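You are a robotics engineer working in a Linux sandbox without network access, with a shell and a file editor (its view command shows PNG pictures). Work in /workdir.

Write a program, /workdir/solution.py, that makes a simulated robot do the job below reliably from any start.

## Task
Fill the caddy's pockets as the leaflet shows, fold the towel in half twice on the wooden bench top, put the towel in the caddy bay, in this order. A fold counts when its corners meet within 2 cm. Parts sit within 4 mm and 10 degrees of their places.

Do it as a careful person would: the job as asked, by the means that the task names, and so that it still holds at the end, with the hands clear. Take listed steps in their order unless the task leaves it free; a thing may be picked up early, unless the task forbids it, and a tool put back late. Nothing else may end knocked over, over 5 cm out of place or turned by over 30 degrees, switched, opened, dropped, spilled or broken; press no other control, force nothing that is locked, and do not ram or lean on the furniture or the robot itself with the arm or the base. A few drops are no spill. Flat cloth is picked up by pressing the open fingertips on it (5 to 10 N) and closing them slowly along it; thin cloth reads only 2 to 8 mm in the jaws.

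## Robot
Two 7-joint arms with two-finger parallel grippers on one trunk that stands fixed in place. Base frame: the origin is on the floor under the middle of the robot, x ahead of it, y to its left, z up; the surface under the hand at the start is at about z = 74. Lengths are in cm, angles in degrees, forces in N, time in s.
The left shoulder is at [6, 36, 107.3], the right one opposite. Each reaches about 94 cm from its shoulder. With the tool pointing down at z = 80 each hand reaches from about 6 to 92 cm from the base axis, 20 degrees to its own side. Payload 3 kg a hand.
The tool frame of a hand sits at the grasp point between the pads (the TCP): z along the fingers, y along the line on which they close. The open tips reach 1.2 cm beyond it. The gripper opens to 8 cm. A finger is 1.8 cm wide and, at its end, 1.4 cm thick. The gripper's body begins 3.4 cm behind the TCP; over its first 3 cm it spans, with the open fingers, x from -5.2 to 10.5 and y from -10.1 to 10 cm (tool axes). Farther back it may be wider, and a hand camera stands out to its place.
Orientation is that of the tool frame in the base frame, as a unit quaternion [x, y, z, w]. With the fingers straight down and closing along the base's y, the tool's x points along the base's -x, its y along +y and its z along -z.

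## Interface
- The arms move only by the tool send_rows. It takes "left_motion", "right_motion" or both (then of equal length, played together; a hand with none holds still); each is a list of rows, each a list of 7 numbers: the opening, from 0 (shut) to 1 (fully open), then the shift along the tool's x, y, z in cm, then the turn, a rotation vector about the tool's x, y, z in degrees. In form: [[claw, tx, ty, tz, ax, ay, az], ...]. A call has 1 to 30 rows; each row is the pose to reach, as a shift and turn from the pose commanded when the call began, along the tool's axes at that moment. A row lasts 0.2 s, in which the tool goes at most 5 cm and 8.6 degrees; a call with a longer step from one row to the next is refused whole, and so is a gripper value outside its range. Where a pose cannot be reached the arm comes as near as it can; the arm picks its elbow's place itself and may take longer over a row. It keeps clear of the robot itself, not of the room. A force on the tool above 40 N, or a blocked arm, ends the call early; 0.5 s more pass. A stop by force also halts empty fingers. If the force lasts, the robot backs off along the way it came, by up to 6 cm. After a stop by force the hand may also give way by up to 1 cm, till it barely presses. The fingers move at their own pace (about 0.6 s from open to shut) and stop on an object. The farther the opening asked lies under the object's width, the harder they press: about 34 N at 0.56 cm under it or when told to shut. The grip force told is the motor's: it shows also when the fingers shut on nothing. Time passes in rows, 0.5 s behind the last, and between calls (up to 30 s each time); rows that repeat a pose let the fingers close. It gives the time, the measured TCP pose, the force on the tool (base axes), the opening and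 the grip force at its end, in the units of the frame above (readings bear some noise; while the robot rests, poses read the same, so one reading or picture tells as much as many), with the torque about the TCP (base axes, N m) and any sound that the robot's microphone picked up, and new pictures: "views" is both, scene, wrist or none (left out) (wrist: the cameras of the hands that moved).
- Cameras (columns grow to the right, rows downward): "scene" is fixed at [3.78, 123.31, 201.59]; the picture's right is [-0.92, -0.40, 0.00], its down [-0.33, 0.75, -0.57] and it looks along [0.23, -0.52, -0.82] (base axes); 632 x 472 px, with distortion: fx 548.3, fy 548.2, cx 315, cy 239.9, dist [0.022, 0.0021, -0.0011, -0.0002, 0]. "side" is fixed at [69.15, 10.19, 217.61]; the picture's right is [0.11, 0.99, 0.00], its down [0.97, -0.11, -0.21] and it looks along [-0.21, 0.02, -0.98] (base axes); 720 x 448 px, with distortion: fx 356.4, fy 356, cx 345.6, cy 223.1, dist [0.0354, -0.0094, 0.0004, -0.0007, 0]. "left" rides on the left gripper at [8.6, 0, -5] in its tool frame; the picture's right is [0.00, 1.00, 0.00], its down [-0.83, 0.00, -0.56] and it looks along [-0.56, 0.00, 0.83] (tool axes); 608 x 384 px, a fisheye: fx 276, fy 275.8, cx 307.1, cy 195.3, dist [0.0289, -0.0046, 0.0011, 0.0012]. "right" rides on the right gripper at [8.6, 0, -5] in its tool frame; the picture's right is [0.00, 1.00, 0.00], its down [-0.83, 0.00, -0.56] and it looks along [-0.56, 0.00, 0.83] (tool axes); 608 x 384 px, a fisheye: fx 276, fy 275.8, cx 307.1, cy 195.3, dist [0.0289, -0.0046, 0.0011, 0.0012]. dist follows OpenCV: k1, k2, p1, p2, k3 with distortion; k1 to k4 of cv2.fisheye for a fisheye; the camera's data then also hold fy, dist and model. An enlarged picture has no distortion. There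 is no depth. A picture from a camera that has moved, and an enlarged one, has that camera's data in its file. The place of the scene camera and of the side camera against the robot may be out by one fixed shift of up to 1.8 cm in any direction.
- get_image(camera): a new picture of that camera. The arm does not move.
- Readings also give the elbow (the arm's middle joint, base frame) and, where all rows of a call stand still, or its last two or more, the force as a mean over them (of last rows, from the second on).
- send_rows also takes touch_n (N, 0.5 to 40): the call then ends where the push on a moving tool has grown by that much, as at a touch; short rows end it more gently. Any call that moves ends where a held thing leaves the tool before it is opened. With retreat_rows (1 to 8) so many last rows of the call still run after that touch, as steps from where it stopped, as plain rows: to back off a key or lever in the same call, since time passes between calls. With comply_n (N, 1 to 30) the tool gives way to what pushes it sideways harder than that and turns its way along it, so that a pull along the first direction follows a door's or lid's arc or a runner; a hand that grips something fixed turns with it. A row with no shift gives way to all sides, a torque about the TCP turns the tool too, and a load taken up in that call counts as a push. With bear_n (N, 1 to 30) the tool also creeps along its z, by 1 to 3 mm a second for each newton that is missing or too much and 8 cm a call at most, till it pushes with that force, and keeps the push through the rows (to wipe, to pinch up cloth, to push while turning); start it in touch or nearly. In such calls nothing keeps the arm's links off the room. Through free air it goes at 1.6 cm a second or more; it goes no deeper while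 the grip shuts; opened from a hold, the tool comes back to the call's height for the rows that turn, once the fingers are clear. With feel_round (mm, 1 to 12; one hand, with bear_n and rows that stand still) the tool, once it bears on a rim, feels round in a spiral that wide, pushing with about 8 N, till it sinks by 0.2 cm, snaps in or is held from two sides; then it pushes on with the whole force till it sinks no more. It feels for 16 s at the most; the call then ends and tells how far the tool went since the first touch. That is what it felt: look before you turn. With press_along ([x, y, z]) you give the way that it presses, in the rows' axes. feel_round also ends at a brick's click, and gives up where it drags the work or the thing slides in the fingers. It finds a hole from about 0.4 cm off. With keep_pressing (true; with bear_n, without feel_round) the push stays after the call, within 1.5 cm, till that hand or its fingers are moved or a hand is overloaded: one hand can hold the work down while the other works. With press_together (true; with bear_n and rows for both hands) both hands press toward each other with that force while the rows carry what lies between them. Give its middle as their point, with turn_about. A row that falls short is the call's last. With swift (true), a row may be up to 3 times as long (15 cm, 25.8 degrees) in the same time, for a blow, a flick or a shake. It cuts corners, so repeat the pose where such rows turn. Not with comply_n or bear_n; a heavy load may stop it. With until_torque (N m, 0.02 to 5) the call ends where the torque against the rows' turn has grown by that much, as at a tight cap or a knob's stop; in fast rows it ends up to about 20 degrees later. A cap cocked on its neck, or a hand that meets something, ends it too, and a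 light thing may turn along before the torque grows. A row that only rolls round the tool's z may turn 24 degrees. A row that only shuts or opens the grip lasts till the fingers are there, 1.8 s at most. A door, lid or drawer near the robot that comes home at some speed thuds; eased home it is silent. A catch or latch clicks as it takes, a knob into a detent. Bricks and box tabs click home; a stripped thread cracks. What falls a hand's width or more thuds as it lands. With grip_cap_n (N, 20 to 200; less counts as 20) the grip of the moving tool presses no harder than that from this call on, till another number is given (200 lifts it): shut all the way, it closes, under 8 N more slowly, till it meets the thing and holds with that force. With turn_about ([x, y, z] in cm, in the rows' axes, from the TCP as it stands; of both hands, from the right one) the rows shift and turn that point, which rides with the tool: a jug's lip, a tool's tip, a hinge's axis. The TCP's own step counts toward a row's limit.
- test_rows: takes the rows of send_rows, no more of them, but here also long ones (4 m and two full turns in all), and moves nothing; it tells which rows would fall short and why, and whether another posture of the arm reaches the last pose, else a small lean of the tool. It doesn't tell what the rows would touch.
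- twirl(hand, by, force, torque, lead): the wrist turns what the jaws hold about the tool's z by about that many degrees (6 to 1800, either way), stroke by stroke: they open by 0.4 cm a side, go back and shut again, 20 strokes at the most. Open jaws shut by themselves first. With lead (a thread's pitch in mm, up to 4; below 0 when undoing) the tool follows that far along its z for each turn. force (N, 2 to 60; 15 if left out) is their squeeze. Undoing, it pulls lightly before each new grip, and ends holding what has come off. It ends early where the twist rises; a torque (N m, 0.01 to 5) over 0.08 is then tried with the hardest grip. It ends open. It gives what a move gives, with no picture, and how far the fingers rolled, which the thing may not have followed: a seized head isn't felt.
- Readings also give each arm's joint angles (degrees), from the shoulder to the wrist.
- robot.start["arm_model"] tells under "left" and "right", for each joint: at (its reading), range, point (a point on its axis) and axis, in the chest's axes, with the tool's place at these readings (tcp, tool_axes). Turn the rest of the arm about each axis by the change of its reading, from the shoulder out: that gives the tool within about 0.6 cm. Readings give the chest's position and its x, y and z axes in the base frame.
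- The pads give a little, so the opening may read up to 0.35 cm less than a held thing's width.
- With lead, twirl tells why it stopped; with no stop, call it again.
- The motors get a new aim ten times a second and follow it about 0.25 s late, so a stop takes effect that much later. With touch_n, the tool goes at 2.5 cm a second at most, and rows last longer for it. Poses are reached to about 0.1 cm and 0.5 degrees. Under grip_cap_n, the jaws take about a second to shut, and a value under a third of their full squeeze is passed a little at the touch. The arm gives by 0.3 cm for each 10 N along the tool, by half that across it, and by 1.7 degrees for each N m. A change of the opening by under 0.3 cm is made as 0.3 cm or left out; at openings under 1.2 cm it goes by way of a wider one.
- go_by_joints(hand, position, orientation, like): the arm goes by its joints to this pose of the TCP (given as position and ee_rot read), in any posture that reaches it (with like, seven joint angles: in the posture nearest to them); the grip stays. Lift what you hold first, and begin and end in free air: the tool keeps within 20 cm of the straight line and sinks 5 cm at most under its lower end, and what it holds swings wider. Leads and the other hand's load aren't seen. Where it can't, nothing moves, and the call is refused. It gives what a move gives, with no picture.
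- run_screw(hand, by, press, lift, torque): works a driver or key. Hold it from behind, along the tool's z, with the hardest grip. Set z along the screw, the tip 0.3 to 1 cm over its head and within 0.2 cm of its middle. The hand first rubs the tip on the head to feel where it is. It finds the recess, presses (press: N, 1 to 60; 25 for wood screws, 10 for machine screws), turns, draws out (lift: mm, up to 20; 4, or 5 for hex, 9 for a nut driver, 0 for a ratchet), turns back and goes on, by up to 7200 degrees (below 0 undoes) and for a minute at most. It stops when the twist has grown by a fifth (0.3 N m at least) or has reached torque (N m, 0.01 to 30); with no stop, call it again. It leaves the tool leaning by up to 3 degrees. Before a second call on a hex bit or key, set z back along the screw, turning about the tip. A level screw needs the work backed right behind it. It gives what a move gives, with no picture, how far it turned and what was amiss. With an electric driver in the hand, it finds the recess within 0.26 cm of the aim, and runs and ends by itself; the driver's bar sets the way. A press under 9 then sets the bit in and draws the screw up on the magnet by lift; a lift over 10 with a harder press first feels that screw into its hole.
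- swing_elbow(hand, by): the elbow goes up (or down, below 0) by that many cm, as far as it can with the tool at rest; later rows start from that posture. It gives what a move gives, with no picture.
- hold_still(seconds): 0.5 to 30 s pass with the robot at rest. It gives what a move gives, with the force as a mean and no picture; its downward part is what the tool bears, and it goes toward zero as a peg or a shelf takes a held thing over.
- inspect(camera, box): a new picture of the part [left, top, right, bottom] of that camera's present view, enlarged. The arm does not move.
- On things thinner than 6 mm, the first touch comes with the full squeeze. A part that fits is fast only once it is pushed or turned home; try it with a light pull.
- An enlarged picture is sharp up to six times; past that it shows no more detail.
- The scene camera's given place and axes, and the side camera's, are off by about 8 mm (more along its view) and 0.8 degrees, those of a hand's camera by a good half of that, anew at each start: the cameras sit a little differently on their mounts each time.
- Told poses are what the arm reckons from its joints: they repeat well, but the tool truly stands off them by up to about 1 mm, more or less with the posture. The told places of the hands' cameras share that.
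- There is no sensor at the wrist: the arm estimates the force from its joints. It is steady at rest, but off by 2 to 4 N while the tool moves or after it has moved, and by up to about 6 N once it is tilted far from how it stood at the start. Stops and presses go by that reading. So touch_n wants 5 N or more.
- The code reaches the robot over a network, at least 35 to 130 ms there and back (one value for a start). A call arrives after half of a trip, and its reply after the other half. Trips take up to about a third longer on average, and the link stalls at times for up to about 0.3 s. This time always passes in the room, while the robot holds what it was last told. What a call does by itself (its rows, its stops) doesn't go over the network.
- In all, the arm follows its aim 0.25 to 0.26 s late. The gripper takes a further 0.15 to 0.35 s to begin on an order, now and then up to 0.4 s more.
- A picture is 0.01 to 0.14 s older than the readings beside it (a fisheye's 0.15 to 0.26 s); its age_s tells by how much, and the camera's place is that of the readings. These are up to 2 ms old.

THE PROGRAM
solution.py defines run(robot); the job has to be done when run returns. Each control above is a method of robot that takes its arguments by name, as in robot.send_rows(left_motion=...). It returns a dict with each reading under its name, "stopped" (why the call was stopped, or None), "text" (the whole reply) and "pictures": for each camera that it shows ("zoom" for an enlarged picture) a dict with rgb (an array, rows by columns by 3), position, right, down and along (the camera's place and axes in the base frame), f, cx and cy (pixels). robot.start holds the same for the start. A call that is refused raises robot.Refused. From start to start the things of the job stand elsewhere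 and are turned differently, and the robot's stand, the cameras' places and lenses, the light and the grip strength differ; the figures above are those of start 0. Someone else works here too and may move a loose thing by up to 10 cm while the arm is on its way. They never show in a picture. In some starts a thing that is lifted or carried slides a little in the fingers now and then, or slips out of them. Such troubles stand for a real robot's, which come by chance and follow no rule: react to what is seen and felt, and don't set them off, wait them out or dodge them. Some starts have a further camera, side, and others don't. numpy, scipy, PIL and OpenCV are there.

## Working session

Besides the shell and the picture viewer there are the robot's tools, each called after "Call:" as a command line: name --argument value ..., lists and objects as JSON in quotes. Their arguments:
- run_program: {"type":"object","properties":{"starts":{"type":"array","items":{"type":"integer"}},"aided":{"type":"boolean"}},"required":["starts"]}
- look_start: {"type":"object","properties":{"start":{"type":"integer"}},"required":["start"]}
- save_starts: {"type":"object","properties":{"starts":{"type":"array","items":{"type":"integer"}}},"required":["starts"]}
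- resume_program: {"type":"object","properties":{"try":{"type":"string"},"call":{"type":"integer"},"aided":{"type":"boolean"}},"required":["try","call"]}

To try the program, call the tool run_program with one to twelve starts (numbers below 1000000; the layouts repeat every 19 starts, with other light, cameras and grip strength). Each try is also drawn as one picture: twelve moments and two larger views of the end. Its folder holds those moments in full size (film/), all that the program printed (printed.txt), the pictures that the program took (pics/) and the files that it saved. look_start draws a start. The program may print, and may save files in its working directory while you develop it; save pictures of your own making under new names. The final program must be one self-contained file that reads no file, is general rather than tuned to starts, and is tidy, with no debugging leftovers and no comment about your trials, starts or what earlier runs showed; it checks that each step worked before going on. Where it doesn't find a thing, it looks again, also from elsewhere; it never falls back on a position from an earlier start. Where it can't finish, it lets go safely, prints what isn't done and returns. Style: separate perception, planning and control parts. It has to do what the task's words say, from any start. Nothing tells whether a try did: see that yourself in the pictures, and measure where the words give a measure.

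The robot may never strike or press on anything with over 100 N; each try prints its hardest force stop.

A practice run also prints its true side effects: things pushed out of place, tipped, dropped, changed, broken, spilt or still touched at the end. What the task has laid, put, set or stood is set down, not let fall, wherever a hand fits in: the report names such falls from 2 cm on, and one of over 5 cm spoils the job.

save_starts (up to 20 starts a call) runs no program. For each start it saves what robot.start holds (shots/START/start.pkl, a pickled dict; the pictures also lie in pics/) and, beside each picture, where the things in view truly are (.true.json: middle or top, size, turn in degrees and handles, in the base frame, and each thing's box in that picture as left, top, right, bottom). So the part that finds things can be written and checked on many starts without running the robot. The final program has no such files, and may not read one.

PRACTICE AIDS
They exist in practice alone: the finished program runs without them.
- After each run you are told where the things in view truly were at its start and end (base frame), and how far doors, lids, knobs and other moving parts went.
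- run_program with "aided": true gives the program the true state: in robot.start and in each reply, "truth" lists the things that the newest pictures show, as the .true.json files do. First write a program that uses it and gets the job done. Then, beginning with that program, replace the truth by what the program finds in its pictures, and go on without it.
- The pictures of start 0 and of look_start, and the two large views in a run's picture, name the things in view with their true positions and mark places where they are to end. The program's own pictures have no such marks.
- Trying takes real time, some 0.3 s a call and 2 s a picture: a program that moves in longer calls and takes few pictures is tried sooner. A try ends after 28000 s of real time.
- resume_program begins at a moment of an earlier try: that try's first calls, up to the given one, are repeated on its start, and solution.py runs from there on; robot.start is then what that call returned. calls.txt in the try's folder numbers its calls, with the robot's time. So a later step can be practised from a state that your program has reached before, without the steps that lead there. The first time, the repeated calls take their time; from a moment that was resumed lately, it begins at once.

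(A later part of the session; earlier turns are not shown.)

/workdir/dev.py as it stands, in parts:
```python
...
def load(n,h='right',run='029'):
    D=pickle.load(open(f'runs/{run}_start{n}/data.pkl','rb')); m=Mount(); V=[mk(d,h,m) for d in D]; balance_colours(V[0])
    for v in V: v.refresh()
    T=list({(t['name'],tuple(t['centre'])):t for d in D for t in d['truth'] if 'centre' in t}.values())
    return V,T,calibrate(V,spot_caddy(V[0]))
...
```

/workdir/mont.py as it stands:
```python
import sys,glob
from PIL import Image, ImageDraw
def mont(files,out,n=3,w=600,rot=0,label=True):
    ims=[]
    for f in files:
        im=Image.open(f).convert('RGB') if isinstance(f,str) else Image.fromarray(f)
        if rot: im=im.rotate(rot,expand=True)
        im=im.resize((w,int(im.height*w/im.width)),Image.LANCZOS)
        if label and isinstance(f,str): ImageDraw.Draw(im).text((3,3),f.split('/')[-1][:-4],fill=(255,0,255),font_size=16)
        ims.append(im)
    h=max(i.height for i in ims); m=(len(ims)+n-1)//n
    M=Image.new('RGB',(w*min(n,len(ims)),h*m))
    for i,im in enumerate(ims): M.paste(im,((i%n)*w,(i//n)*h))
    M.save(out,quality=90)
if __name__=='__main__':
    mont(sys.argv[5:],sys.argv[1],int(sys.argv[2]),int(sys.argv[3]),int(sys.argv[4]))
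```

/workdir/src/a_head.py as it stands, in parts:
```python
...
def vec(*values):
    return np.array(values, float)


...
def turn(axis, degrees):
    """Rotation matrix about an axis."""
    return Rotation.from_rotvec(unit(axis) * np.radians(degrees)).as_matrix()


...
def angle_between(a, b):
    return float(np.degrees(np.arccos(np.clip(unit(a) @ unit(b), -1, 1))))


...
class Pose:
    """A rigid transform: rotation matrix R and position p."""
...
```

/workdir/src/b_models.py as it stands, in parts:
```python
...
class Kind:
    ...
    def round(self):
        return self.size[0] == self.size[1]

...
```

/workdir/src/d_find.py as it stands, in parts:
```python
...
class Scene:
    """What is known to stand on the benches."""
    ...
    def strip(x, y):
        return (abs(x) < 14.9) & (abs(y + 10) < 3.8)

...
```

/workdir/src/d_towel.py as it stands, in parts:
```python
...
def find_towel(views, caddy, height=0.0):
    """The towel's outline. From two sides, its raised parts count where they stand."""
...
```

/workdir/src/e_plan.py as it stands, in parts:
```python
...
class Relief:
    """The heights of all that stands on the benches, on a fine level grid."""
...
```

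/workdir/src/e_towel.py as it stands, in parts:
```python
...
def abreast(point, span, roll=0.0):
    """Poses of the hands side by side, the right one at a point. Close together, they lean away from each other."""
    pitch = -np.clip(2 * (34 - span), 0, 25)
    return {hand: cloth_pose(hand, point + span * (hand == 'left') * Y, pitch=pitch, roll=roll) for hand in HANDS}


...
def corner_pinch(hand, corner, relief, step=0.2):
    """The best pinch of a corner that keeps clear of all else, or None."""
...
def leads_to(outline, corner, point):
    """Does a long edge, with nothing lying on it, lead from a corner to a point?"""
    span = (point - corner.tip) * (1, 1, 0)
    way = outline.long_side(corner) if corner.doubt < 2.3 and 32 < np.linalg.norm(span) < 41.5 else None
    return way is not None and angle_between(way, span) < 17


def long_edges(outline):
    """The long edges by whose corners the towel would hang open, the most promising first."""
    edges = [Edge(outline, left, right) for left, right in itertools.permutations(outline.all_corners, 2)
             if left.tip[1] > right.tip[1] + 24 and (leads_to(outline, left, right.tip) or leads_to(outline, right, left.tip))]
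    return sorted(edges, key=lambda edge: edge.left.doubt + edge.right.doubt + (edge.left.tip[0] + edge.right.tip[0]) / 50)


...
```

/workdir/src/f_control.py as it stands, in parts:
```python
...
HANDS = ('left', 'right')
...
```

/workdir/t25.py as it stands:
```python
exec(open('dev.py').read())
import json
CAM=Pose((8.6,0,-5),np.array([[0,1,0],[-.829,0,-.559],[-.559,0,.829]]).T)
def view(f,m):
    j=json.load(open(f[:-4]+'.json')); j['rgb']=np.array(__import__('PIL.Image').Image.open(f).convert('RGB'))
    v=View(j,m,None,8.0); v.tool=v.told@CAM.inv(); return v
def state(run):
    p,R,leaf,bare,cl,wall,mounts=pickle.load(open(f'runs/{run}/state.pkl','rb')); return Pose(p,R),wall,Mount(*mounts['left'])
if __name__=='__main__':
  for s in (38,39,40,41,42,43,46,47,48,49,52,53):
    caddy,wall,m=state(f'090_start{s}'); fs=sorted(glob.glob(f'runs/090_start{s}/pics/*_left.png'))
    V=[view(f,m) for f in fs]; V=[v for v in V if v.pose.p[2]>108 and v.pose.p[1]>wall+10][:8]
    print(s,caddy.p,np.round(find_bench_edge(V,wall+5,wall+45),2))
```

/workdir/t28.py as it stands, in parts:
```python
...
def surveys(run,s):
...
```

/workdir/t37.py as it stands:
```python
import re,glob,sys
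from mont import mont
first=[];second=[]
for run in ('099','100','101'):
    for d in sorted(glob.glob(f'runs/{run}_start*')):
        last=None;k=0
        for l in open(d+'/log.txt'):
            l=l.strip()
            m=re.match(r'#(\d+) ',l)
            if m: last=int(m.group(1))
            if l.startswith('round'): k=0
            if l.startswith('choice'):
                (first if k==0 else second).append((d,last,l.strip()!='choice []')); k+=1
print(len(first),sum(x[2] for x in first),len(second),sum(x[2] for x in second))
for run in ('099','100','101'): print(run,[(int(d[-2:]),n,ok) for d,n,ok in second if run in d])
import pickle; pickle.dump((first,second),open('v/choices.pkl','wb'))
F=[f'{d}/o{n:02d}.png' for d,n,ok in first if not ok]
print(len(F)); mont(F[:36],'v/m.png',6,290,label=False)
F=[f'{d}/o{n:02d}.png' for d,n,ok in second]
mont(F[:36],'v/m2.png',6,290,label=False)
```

```bash
cd /workdir && sed -i "s/l=l.strip()/l=re.sub(r'^\\\\[\\\\d+\\\\] ','',l.strip())/" t37.py && python t37.py
```

```text
53 22 29 21
099 [(60, 9, True), (61, 13, True), (63, 9, True), (64, 14, True), (66, 14, True), (67, 9, True), (71, 9, True)]
100 [(57, 9, True), (62, 13, True), (65, 14, True), (66, 14, True), (67, 9, True), (67, 26, True), (70, 14, False), (72, 9, True)]
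101 [(80, 17, False), (80, 31, False), (80, 41, False), (80, 56, False), (81, 9, True), (81, 30, True), (84, 30, True), (85, 18, True), (85, 29, True), (87, 9, False), (87, 33, False), (89, 29, True), (90, 9, True), (94, 9, False)]
31
```

View /workdir/v/m.png

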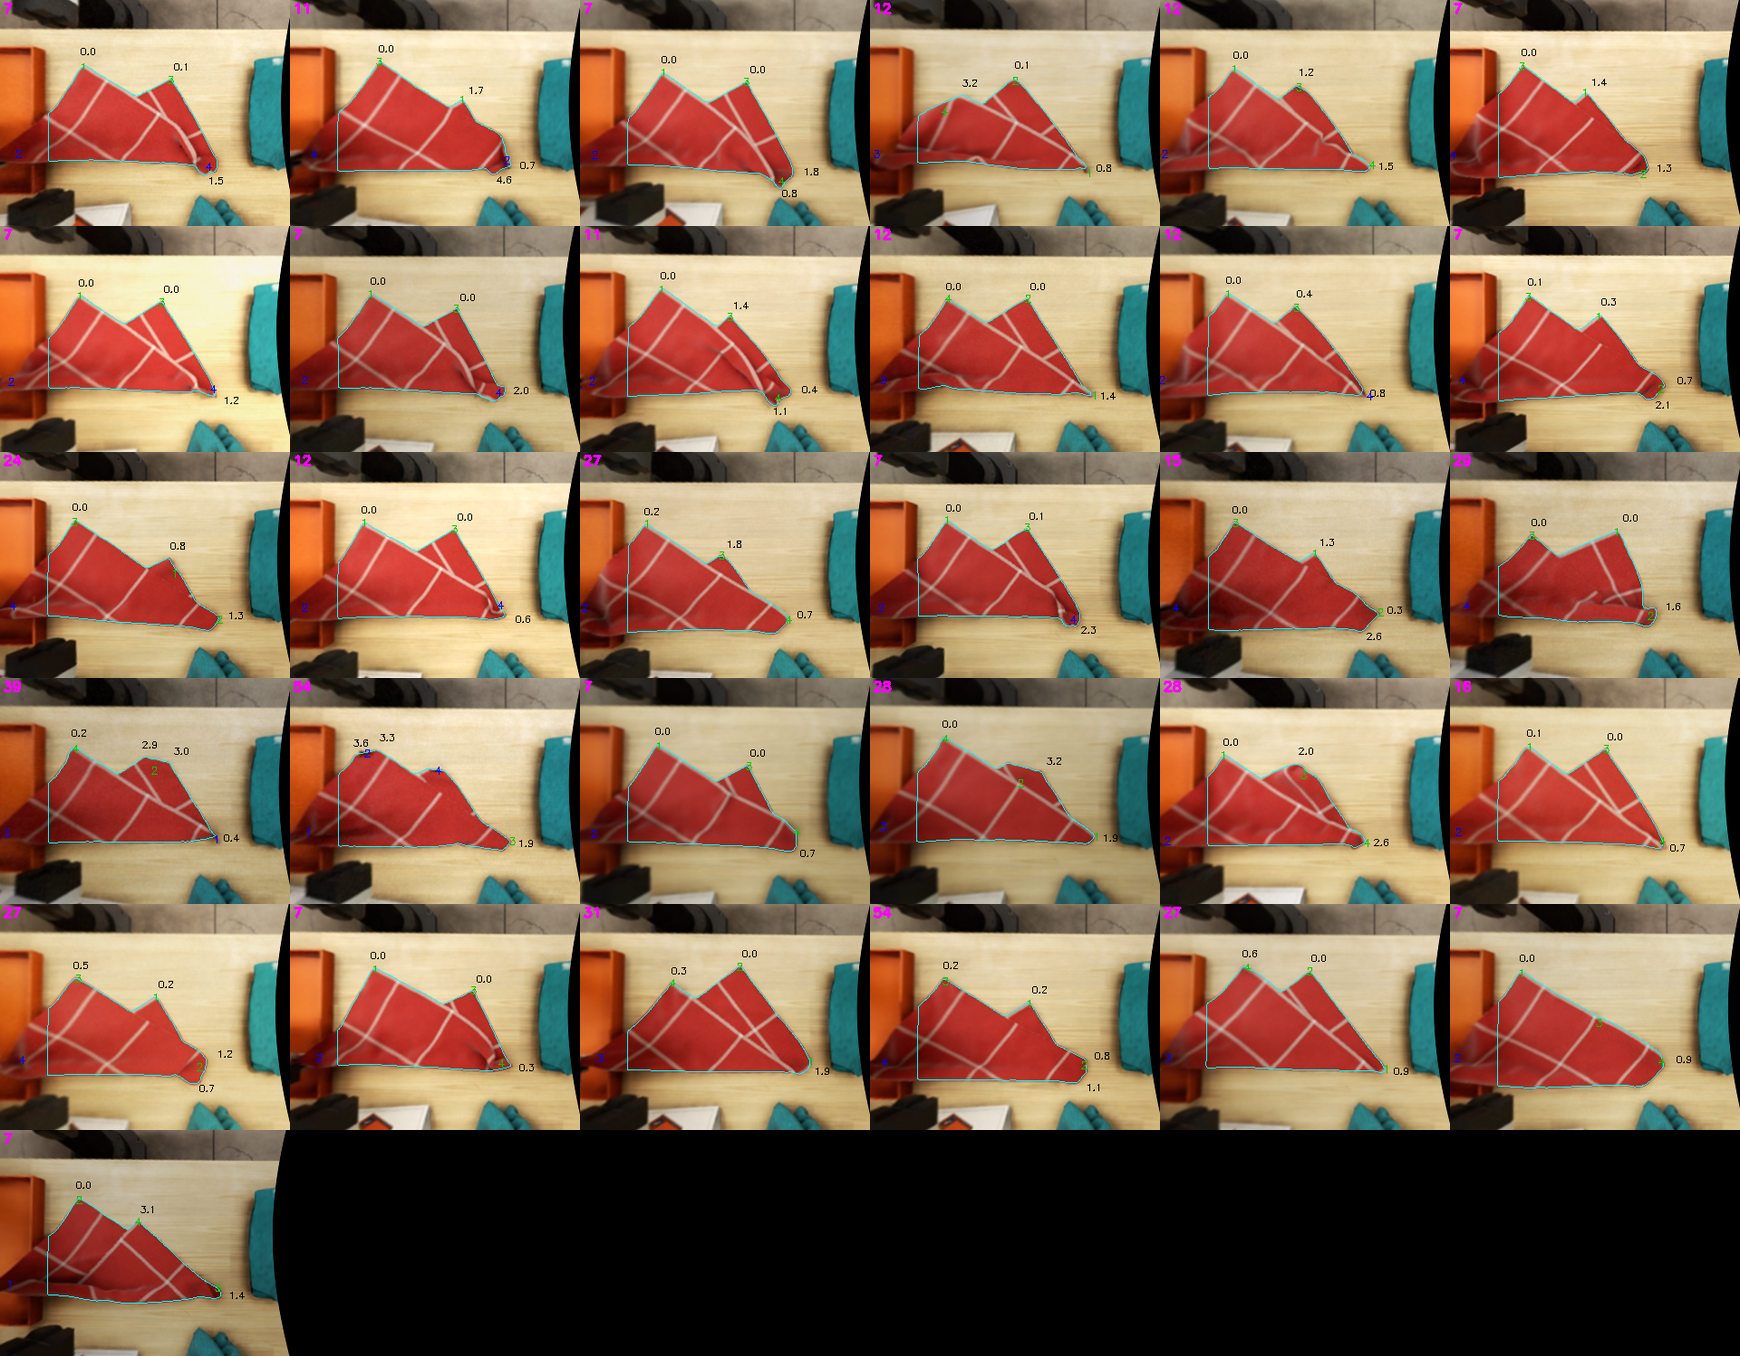

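View /workdir/v/m2.png

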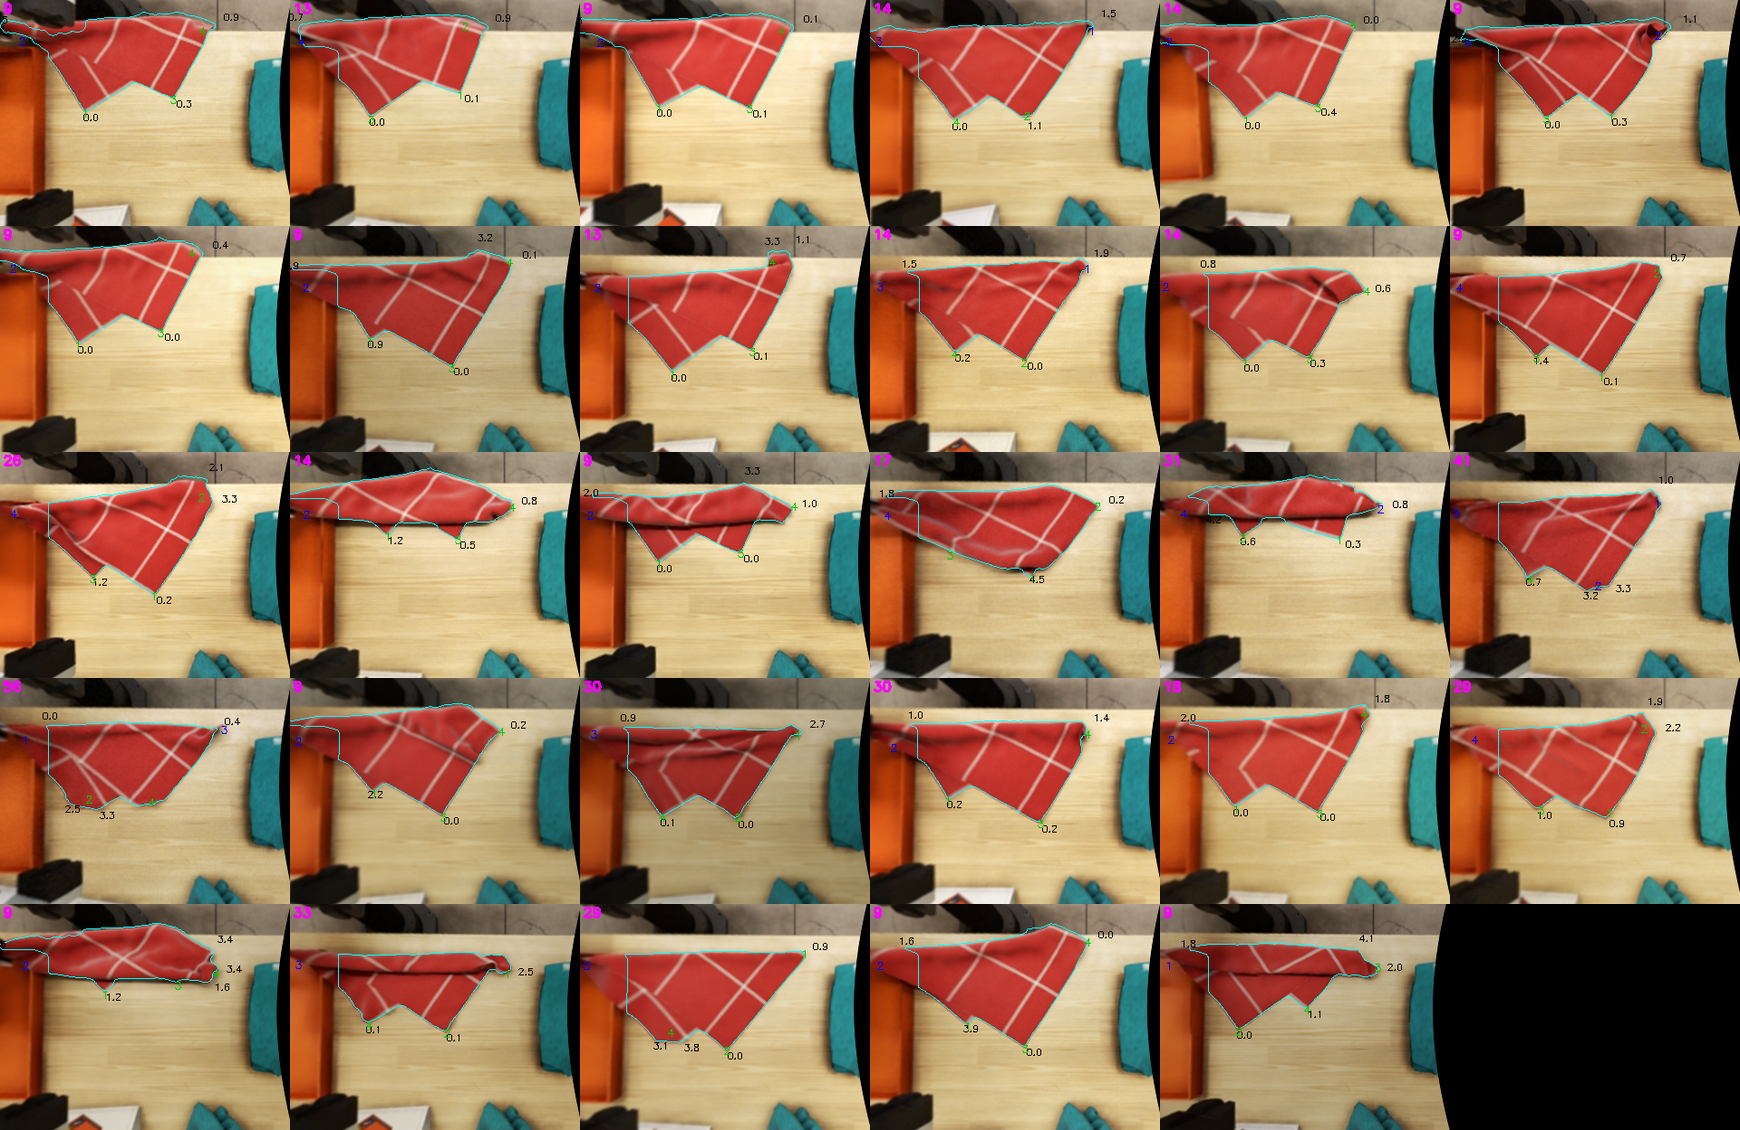

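```bash
cd /workdir && cat > t38.py <<'E'
import re,glob,sys,numpy as np,ast
from mont import mont
from PIL import Image, ImageDraw
F=[]
for run in sys.argv[1:]:
    for d in sorted(glob.glob(f'runs/{run}_start*')):
        last=None; pend=None
        for l in open(d+'/log.txt'):
            l=re.sub(r'^\[\d+\] ','',l.strip())
            m=re.match(r'#(\d+) ',l)
            if m: last=int(m.group(1))
            if l.startswith('SPREAD'): pend=[d,last,'']
            if l.startswith('@ flat') and pend:
                C=np.array(ast.literal_eval(l[7:])); pend[2]+=' z'+str((C[:,2]-74).round(1))
            if l.startswith('IRONED') and pend: pend[2]+=' I'
            if l.startswith('@ sheet') and pend:
                s=re.search(r'pairs (\S+) (\S+)',l); 
                im=Image.open(f'{pend[0]}/o{pend[1]:02d}.png').convert('RGB'); ImageDraw.Draw(im).text((30,2),f'{run}/{d[-2:]} L {s.group(1)} R {s.group(2)}\n{pend[2]}',fill=(255,255,0),font_size=15); F.append(np.array(im)); pend=None
print(len(F)); mont(F,'v/m.png',6,300,label=False)
E
python t38.py 100 101
```

```text
23
```

View /workdir/v/m.png

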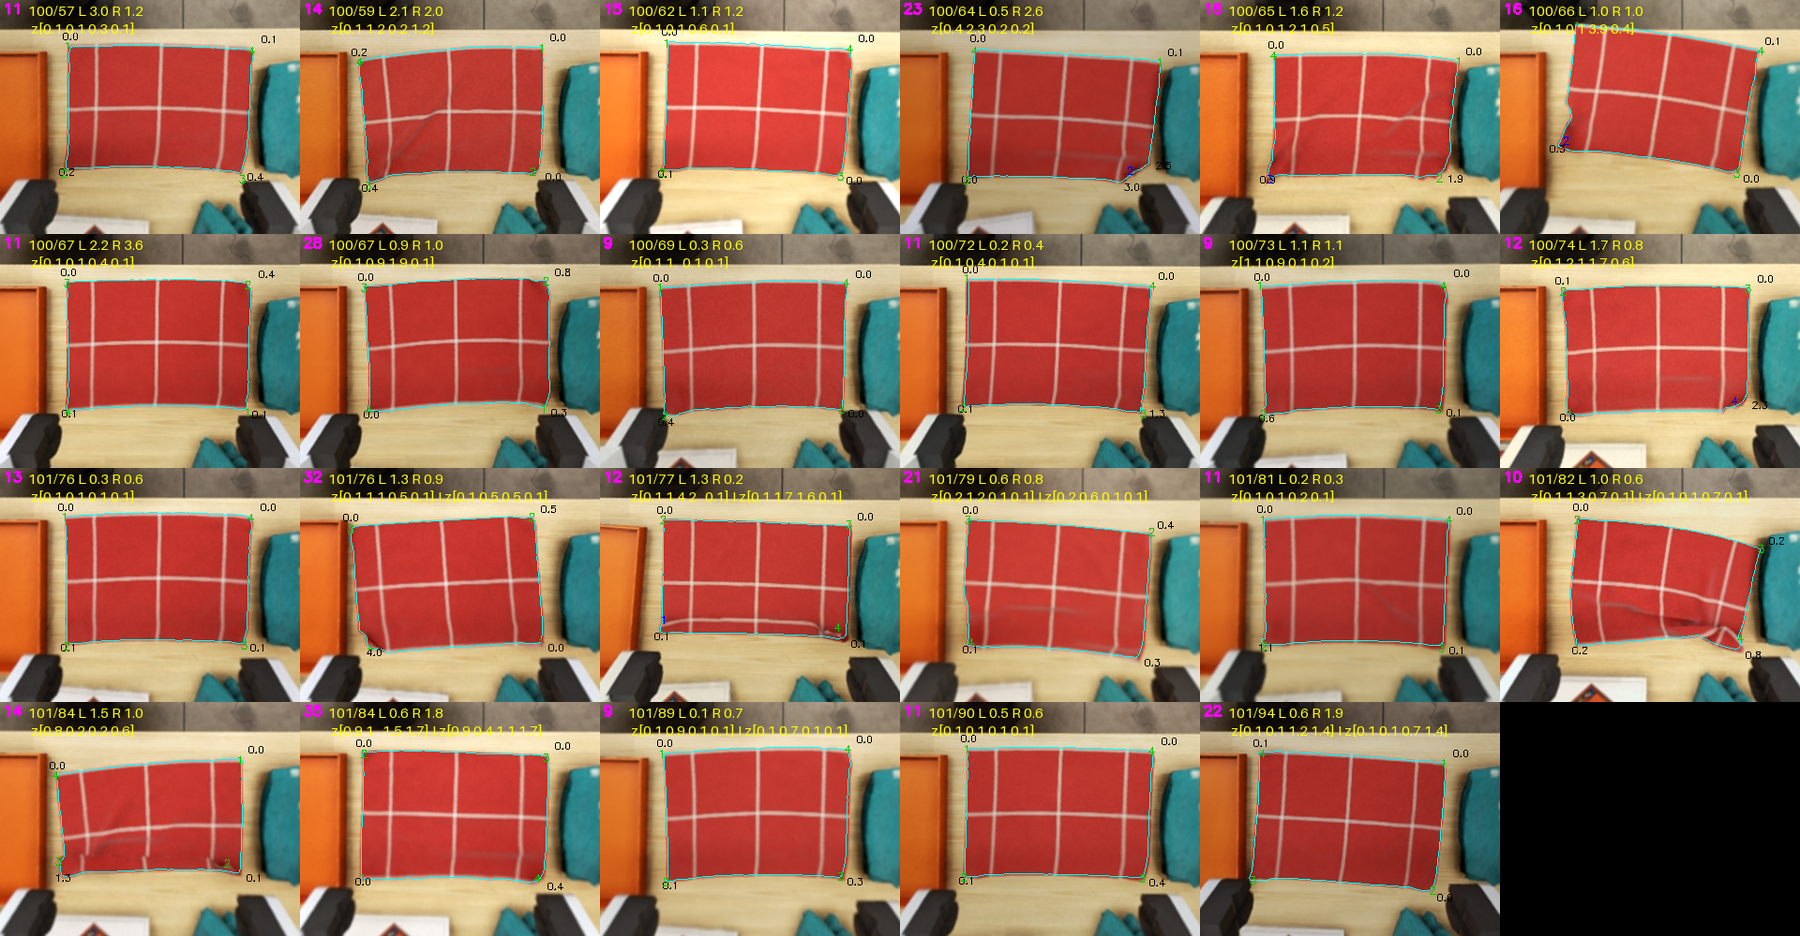

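```bash
cd /workdir && R=runs/101_start; python mont.py v/m.png 5 340 0 ${R}77/o09.png ${R}76/o29.png ${R}84/o32.png ${R}85/o20.png ${R}85/o31.png ${R}85/o40.png ${R}89/o31.png ${R}89/o34.png ${R}94/o19.png ${R}82/o07.png runs/099_start67/o11.png runs/099_start67/o14.png runs/100_start66/o27.png runs/100_start66/o31.png ${R}87/o24.png
cat > t39.py <<'E'
exec(open('t28.py').read().split("if __name__=='__main__':\n  for s in (65")[0])
import re
def scene_of(run):
    p,R,leaf,bare,clutter,wall,mounts=pickle.load(open(f'runs/{run}/state.pkl','rb'))
    return Scene(Pose(p,R),leaflet=None if leaf is None else Pose(leaf),bare=bare,clutter=clutter)
if __name__=='__main__':
  for d in sorted(glob.glob('runs/099_start*')+glob.glob('runs/10[01]_start*')):
    run,s=d[5:8],int(d[-2:]); relief=Relief(scene_of(d[5:]),clutter_height=4.2)
    for V,caddy,wall in surveys(run,s):
        if len(V)!=1: continue
        o=find_towel(V,caddy)
        if o.area<100 or o.points[:,0].max()<57.5 or o.points[:,0].min()<33: continue
        A=vec(58,wall-7,74)
        a=[c for c in o.corners if leads_to(o,c,A)]
        E=long_edges(o)
        print(run,s,'L' if a else '-',[(e.left,e.right,[(lambda p:p and (int(p.yaw),int(angle_between(p.turn[:,2],-Z))))(corner_pinch(h,c,relief)) for h,c in zip(HANDS,(e.left,e.right))]) for e in E][:2] if not a else len(E))
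E
python t39.py 2>&1 | cut -c1-200
```

```text
099 57 L 0
099 58 L 0
099 59 L 0
099 60 - [((62.6,58.5 a82 s4/3), (38.0,31.4 a88 s14/14), [(-78, 1), (104, 1)])]
099 61 - [((60.5,61.9 a96 s4/7), (37.4,32.9 a92 s18/15), [(-24, 1), (95, 1)]), ((62.4,58.2 a144 s3/4), (37.4,32.9 a92 s18/15), [(-78, 1), (95, 1)])]
099 63 - [((65.5,57.4 a91 s5/4), (39.8,31.3 a89 s12/14), [(-110, 1), (103, 1)]), ((62.2,60.5 a112 s4/23), (39.8,31.3 a89 s12/14), [(-16, 1), (103, 1)])]
099 64 - []
099 65 L 0
099 66 - [((60.9,69.2 a30 s35/6), (38.8,39.2 a88 s11/9), [(-18, 1), (246, 14)])]
099 67 - [((61.1,56.8 a66 s5/4), (38.2,29.2 a88 s13/9), [(-29, 1), (93, 1)])]
099 68 L 0
099 71 - [((61.8,51.0 a50 s5/24), (39.2,20.7 a88 s11/13), [(-44, 1), (99, 1)])]
100 57 - [((60.6,60.5 a54 s3/3), (38.8,31.1 a91 s13/13), [(-15, 1), (103, 1)])]
100 59 L 1
100 62 - [((60.6,59.9 a87 s5/21), (37.5,31.1 a92 s14/12), [(-6, 1), (94, 1)]), ((63.7,55.7 a96 s4/5), (37.5,31.1 a92 s14/12), [(-91, 1), (94, 1)])]
100 62 - [((55.1,60.3 a80 s4/5), (48.7,23.8 a74 s5/13), [(-153, 1), None]), ((59.7,59.0 a102 s30/4), (48.7,23.8 a74 s5/13), [(-46, 1), None])]
100 64 L 0
100 65 - [((61.2,51.9 a43 s6/5), (40.0,20.2 a90 s10/11), [(-23, 1), (98, 1)])]
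100 66 - [((60.6,67.7 a51 s34/23), (38.6,38.0 a91 s12/7), [(-29, 1), (86, 15)])]
100 66 L 0
100 67 - [((58.9,61.2 a78 s4/9), (39.0,30.5 a84 s13/9), [(5, 1), (103, 1)]), ((62.3,57.8 a108 s4/4), (39.0,30.5 a84 s13/9), [(-78, 1), (103, 1)])]
100 67 - [((60.7,61.3 a59 s3/7), (38.8,29.5 a88 s19/10), [(-5, 1), (103, 1)]), ((60.7,61.3 a59 s3/7), (47.2,23.8 a141 s10/13), [(-5, 1), None])]
100 69 L 0
100 70 - [((60.7,60.9 a61 s37/22), (39.4,29.3 a89 s13/11), [(-25, 1), (102, 1)])]
100 70 - [((60.7,58.9 a76 s4/12), (39.8,27.6 a94 s16/7), [(2, 1), (102, 1)])]
100 72 - [((62.3,58.4 a46 s2/4), (38.9,29.9 a88 s11/11), [(-58, 1), (103, 1)])]
100 73 L 0
100 74 L 0
101 76 L 0
101 76 L 0
101 77 L 0
101 79 L 1
101 80 - [((59.8,61.1 a86 s5/14), (39.4,29.3 a90 s17/10), [(5, 1), (102, 1)]), ((63.5,57.7 a126 s34/5), (39.4,29.3 a90 s17/10), [(-69, 1), (102, 1)])]
101 80 - [((59.1,58.4 a74 s4/3), (42.2,30.9 a90 s7/11), [(2, 1), (91, 1)])]
101 80 - [((59.1,60.4 a68 s37/20), (38.8,29.1 a78 s11/8), [(-25, 1), (103, 1)])]
101 80 - [((60.5,61.2 a37 s2/9), (45.5,23.6 a137 s7/16), [(-15, 1), None]), ((60.5,61.2 a37 s2/9), (39.8,32.3 a136 s10/5), [(-15, 1), (83, 1)])]
101 81 - [((61.8,60.5 a76 s37/4), (38.4,30.3 a88 s16/12), [(-46, 1), (103, 1)]), ((61.8,60.5 a76 s37/4), (60.2,23.8 a90 s13/37), [(-46, 1), (87, 6)])]
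101 81 - [((59.2,62.7 a39 s2/9), (36.8,29.6 a88 s14/10), [(-23, 1), (104, 1)])]
101 84 L 1
101 84 - [((60.2,48.4 a29 s3/4), (40.8,17.4 a90 s10/7), [(-17, 1), (96, 1)])]
101 85 - [((61.0,70.0 a55 s36/25), (38.7,40.2 a86 s11/10), [(-38, 1), (246, 18)])]
101 85 - [((63.6,66.4 a81 s5/5), (40.1,39.6 a99 s14/9), [(-72, 1), (245, 18)]), ((58.3,69.1 a106 s5/8), (40.1,39.6 a99 s14/9), [(-147, 1), (245, 18)])]
101 85 L 0
101 87 - [((60.0,61.8 a74 s9/19), (37.9,31.4 a90 s17/17), [(-24, 1), (104, 1)])]
101 87 L 2
101 87 - [((60.5,63.3 a66 s2/3), (41.4,33.4 a94 s6/15), [(-43, 1), (92, 6)])]
101 87 L 0
101 87 - [((58.8,60.8 a88 s3/8), (40.3,29.4 a94 s16/9), [(-154, 1), (92, 1)]), ((63.6,59.7 a99 s36/3), (40.3,29.4 a94 s16/9), [(-57, 1), (92, 1)])]
101 89 L 0
101 89 - []
101 90 - [((59.0,51.0 a95 s7/3), (38.5,18.7 a87 s36/9), [(-4, 1), (99, 1)])]
101 94 - []
101 94 L 0
```

View /workdir/v/m.png

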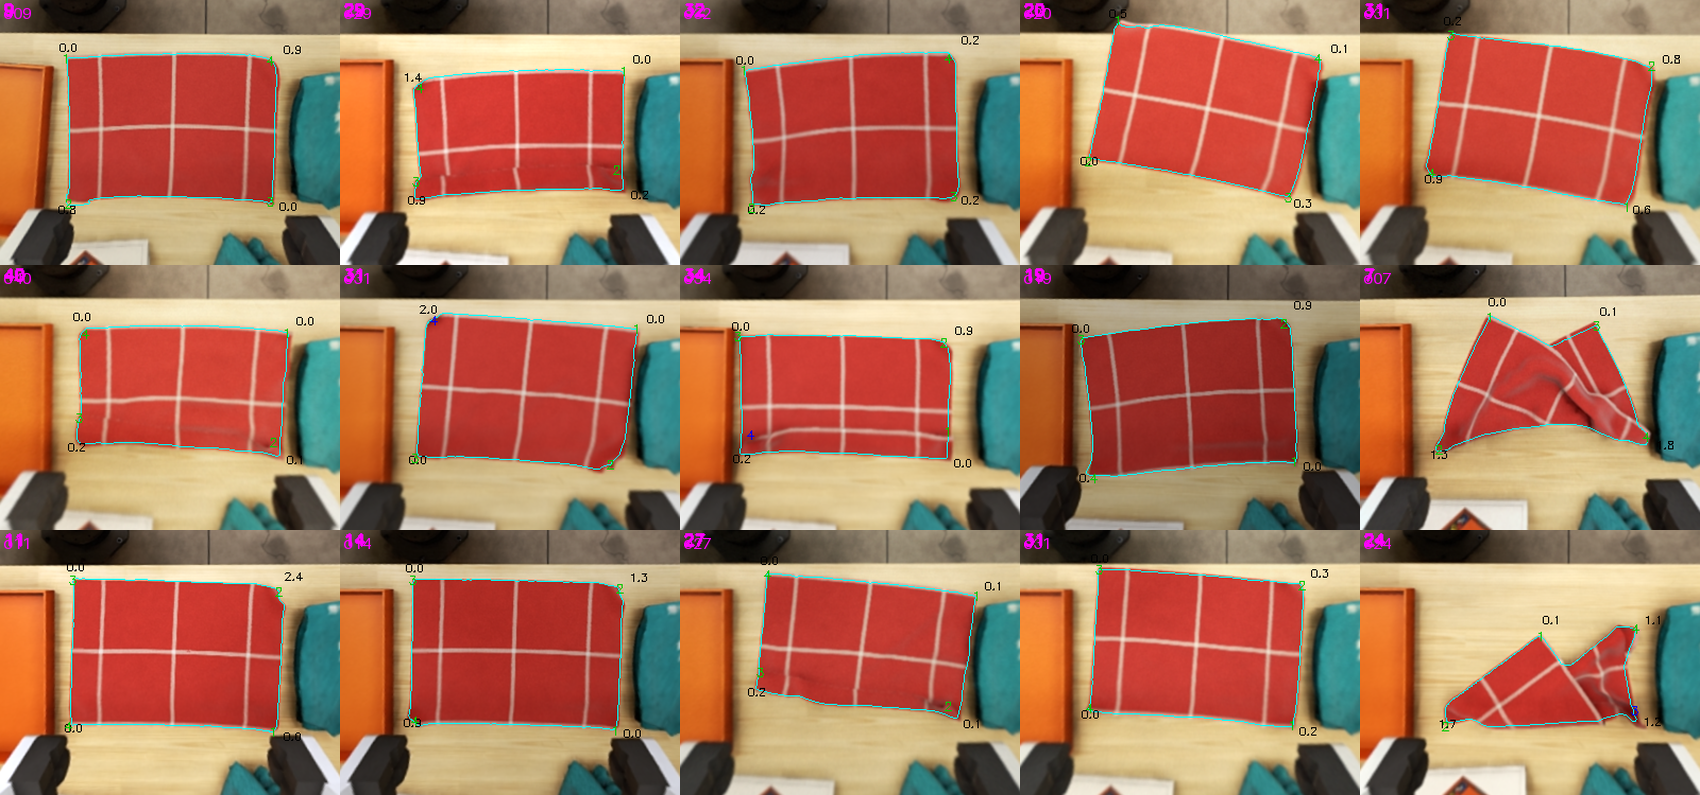

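```bash
cd /workdir && cat > t40.py <<'E'
exec(open('dev.py').read())
for wall in (23.2,33.2):
  for span in (35,37):
    P=abreast(vec(58,wall+22-span/2,76),span); print(wall,span,P, angle_between(P['right'].R[:,2],-Z))
E
python t40.py; sed -n '/#18 /,/#21 /p' runs/101_start85/log.txt | cut -c1-260; sed -n '/#38 /,/#41 /p' runs/101_start85/log.txt | cut -c1-260 | tail -4;  sed -n '/#30 /,/#33 /p' runs/101_start84/log.txt | cut -c1-260 | tail -4; cat src/f_control.py
```

```text
23.2 35 {'left': <[58.  62.7 76. ] yaw 90.0 z [ 0. -0. -1.]>, 'right': <[58.  27.7 76. ] yaw -89.5 z [ 0.12  0.15 -0.98]>} 11.000000000728885
23.2 37 {'left': <[58.  63.7 76. ] yaw 90.0 z [ 0. -0. -1.]>, 'right': <[58.  26.7 76. ] yaw -89.7 z [ 0.09  0.11 -0.99]>} 8.000000000953873
33.2 35 {'left': <[58.  72.7 76. ] yaw 90.0 z [ 0. -0. -1.]>, 'right': <[51.5 37.7 76. ] yaw -86.2 z [ 0.26  0.43 -0.87]>} 30.000000000351328
33.2 37 {'left': <[58.  73.7 76. ] yaw 90.0 z [ 0. -0. -1.]>, 'right': <[53.  36.7 76. ] yaw -86.1 z [ 0.27  0.42 -0.87]>} 30.00000000034933
[1193] #18 523.8 [[52.8, 40.1, 74.1], [37.4, 25.6, 80.7], [53.8, 58.3, 74.1], [31.7, 68.2, 74.3]] area 570 [(33.6,29.7 a18 s35/5), (52.5,39.5 a90 s10/9), (53.5,57.9 a91 s12/20), (30.4,68.7 a43 s2/26)]
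[1193] choice [(53.5,57.9 a91 s12/20)]
[1204] #19 526.0 [[52.8, 40.1, 74.1], [37.4, 25.6, 80.6], [53.8, 58.3, 74.1], [31.7, 68.2, 74.3]] area 600 [(29.7,12.6 a21 s35/6), (53.5,58.2 a90 s13/17)]
[1236] sweep left [53.49 58.22] yaw -75 lean 2 w0.21
[1269] stretched [(33.8, 0.2), (35.0, 0.6), (36.2, 3.4)] 5 0.21 0.17
[1300] joints [-15.1, 37.6, -20.8, 101.3] [77.5, -26.1, -42.4, 146.4]
[1311] #20 561.1 [[27.7, 41.6, 72.3], [54.1, 36.0, 74.1], [61.1, 73.7, 74.1], [34.7, 79.2, 74.1]] area 1059 [(28.8,41.0 a100 s7/26), (53.8,36.1 a86 s26/38), (61.2,73.7 a97 s38/26), (34.9,79.8 a94 s26/32)]
[1311] round 561.1 None 2
[1316] #21 564.8 [[27.7, 41.6, 72.3], [54.1, 36.0, 74.1], [61.1, 73.7, 74.1], [34.7, 79.2, 74.1]] area 508 [(29.9,41.2 a103 s16/24), (53.9,36.3 a86 s24/13)]
[2217] joints [-2.9, 42.0, -34.9, 100.3] [39.8, -19.6, -5.6, 147.6]
[2231] #40 811.8 [[36.5, 77.3, 75.3], [57.2, 74.6, 74.3], [52.6, 38.1, 74.1], [36.7, 39.1, 75.2]] area 877 [(35.9,38.2 a91 s38/21), (57.7,37.3 a79 s21/38), (59.9,75.7 a84 s38/23), (36.6,77.3 a92 s23/38)]
[2231] round 811.8 ((36.6,77.3 a92 s23/38), (35.9,38.2 a91 s38/21)) 2
[2237] #41 815.8 [[36.5, 77.3, 75.3], [57.2, 74.6, 74.3], [52.6, 38.1, 74.1], [36.7, 39.1, 75.2]] area 728 [(35.8,38.7 a97 s31/3), (58.5,38.6 a96 s21/5), (44.8,79.0 a91 s3/4), (36.6,78.5 a80 s4/5), (36.1,74.1 a104 s4/3), (35.9,70.4 a107 s3/32)]
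[1839] joints [-45.2, 27.4, 27.6, 121.3] [-0.8, -32.4, 5.6, 158.4]
[1850] #32 661.9 [[37.0, 15.2, 74.1], [63.1, 16.7, 74.1], [60.8, 54.6, 74.1], [34.7, 53.7, 75.1]] area 1047 [(37.2,15.3 a90 s38/19), (62.7,17.0 a92 s6/38), (60.9,54.6 a89 s38/6), (33.7,54.7 a93 s6/38)]
[1850] round 661.9 ((33.7,54.7 a93 s6/38), (37.2,15.3 a90 s38/19)) 2
[1856] #33 665.9 [[37.0, 15.2, 74.1], [63.1, 16.7, 74.1], [60.8, 54.6, 74.1], [34.7, 53.7, 75.1]] area 850 [(37.2,15.5 a92 s25/22), (60.5,58.1 a82 s3/7), (34.4,40.5 a24 s8/25)]


# ======================================================================================
# Control: the arms and their cameras
# ======================================================================================

HANDS = ('left', 'right')


class Stuck(Exception):
    """A step of the job cannot be done."""


@dataclass
class Step:
    """A corner of a hand's path. What is left out stays as it is."""
    pose: Pose = None
    opening: float = None
    rows: int = 1           # at least so many rows are taken to get there


class Arms:
    """The robot's controls, in terms of poses in the base frame."""

    def __init__(self, robot):
        self.robot, self.reply = robot, robot.start
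        self.openings = {hand: min(self.width(hand), OPEN) for hand in HANDS}
        self.mounts = {hand: Mount() for hand in HANDS}
        self.reach = {}

    def pose(self, hand):
        return Pose(self.reply[f'{hand}_position'], Rotation.from_quat(self.reply[f'{hand}_ee_rot']).as_matrix())

    def width(self, hand):
        return self.reply[f'{hand}_width']

    def force(self, hand):
        return vec(*self.reply.get(f'{hand}_mean force', self.reply[f'{hand}_wrist_force']))

    def is_wound_up(self, hand):
        """Has the shoulder turned so far that it hems the arm in?"""
        swing, _, twist = self.reply[f'{hand}_joint angles'][:3]
        return max(abs(swing), abs(twist)) > 100

    def _rows(self, hand, poses, openings):
        start, spin, rows = self.pose(hand).inv(), np.zeros(3), []
        for pose, opening in zip(poses, openings):
            short_way = rotvec(start.R @ pose.R)
            spin = min((short_way, short_way - 360 * unit(short_way)), key=lambda way: np.linalg.norm(way - spin))
            rows.append([float(value) for value in (np.clip(opening / OPEN, 0, 1), *(start @ pose).p, *spin)])
        return rows

    def follow(self, paths, speed=4.5, spin=7.5, **options):
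        """Lead one or both hands through their steps together. Tells whether they got to the end.

        speed (cm) and spin (degrees) limit each row; the options are those of send_rows.
        """
        poses, openings = {h: [self.pose(h)] for h in paths}, {h: [self.openings[h]] for h in paths}
        for steps in zip(*paths.values()):
            ends = {h: step.pose or poses[h][-1] for h, step in zip(paths, steps)}
            count = int(np.ceil(max([step.rows for step in steps]
                                    + [np.linalg.norm(ends[h].p - poses[h][-1].p) / speed for h in paths]
                                    + [turn_between(h, poses[h][-1], ends[h]) / spin for h in paths])))
            for hand, step in zip(paths, steps):
                poses[hand] += steps_between(hand, poses[hand][-1], ends[hand], count)
                last = openings[hand][-1]
                openings[hand] += list(np.linspace(last, last if step.opening is None else step.opening, count + 1)[1:])
        total = len(next(iter(poses.values()))) - 1
        for rows in np.array_split(np.arange(1, total + 1), (total + 29) // 30):
            part = slice(rows[0], rows[-1] + 1)
            motions = {f'{h}_motion': self._rows(h, poses[h][part], openings[h][part]) for h in paths}
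            try:
                self.reply = self.robot.send_rows(**motions, **options)
            except self.robot.Refused:
                LOG('REFUSED', __import__('sys').exc_info()[1])  # DEV
                return False
            self.openings.update({h: openings[h][rows[-1]] for h in paths})
            gaps = [self.pose(h).gap(poses[h][rows[-1]]) for h in paths]
            if VERBOSE or self.reply['stopped']: LOG('  ', self.reply['time_s'], (self.reply['stopped'] or '')[:110], *[f'{h[0]} {self.pose(h).p} F{self.force(h)} w{self.width(h)}' for h in paths], np.round(gaps, 2).tolist())  # DEV
            if self.reply['stopped'] or any(gap[0] > (3.0 if 'bear_n' in options else 0.8) or gap[1] > 4 for gap in gaps):
                if not self.reply['stopped']: LOG('   SHORT', np.round(gaps, 2).tolist(), [poses[h][rows[-1]] for h in paths], self.reply['text'][-420:].replace('\n', ' | '))  # DEV
                return False
        return True

    def go(self, hand, *poses, opening=None, **options):
        return self.follow({hand: [Step(pose, opening) for pose in poses]}, **options)

    def go_by_joints(self, hand, pose):
        """Go to a pose in the posture nearest to the one at the start. Tells whether the hand got there."""
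        try:
            self.reply = self.robot.go_by_joints(hand=hand, position=pose.p.tolist(), like=self.robot.start[f'{hand}_joint angles'],
                                                 orientation=Rotation.from_matrix(pose.R).as_quat().tolist())
        except self.robot.Refused:
            return False
        return self.pose(hand).gap(pose)[0] < 1.0

    def set_jaws(self, hand, opening):
        """Open or shut the jaws where the hand is, and return the width that they come to."""
        self.follow({hand: [Step(opening=opening)]})
        return self.width(hand)

    def can_reach(self, hand, pose):
        """Does the arm get to a pose by way of a point above it?"""
        key = (hand, *(pose.p / 3).round(), *(pose.R.ravel() * 6).round())
        if key not in self.reach:
            start = self.pose(hand)
            above = Pose((*pose.p[:2], max(pose.p[2], TABLE + 14)), pose.R)
            poses = steps_between(hand, start, above, 2 + int(turn_between(hand, start, above) / 45)) + [pose]
            try:
                answer = self.robot.test_rows(**{f'{hand}_motion': self._rows(hand, poses, [OPEN] * len(poses))})
                self.reach[key] = 'every row is in reach' in answer['text']
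            except self.robot.Refused:
                self.reach[key] = False
            if not self.reach[key]: LOG('   out of reach', pose, 'from', start, len(poses), answer['text'][:330].replace('\n', ' | '))  # DEV
        return self.reach[key]

    def _view(self, hand, picture):
        return View(picture, self.mounts[hand], self.pose(hand), self.width(hand))

    def look(self, hand):
        reply = self.robot.get_image(camera=hand)
        self.truth = reply.get('truth')  # DEV
        return self._view(hand, reply['pictures'][hand])

    def look_closer(self, hand, view, points):
        """An enlarged picture of some points in the hand camera's present view."""
        uv, (rows, cols) = view.project(points), view.raw.shape[:2]
        middle, half = (uv.min(0) + uv.max(0)) / 2, max(np.ptp(uv, axis=0).max() / 2 + 15, 50)
        box = np.clip([*(middle - half), *(middle + half)], 0, [cols - 1, rows - 1] * 2)
        return self._view(hand, self.robot.inspect(camera=hand, box=[int(edge) for edge in box])['pictures']['zoom'])
```

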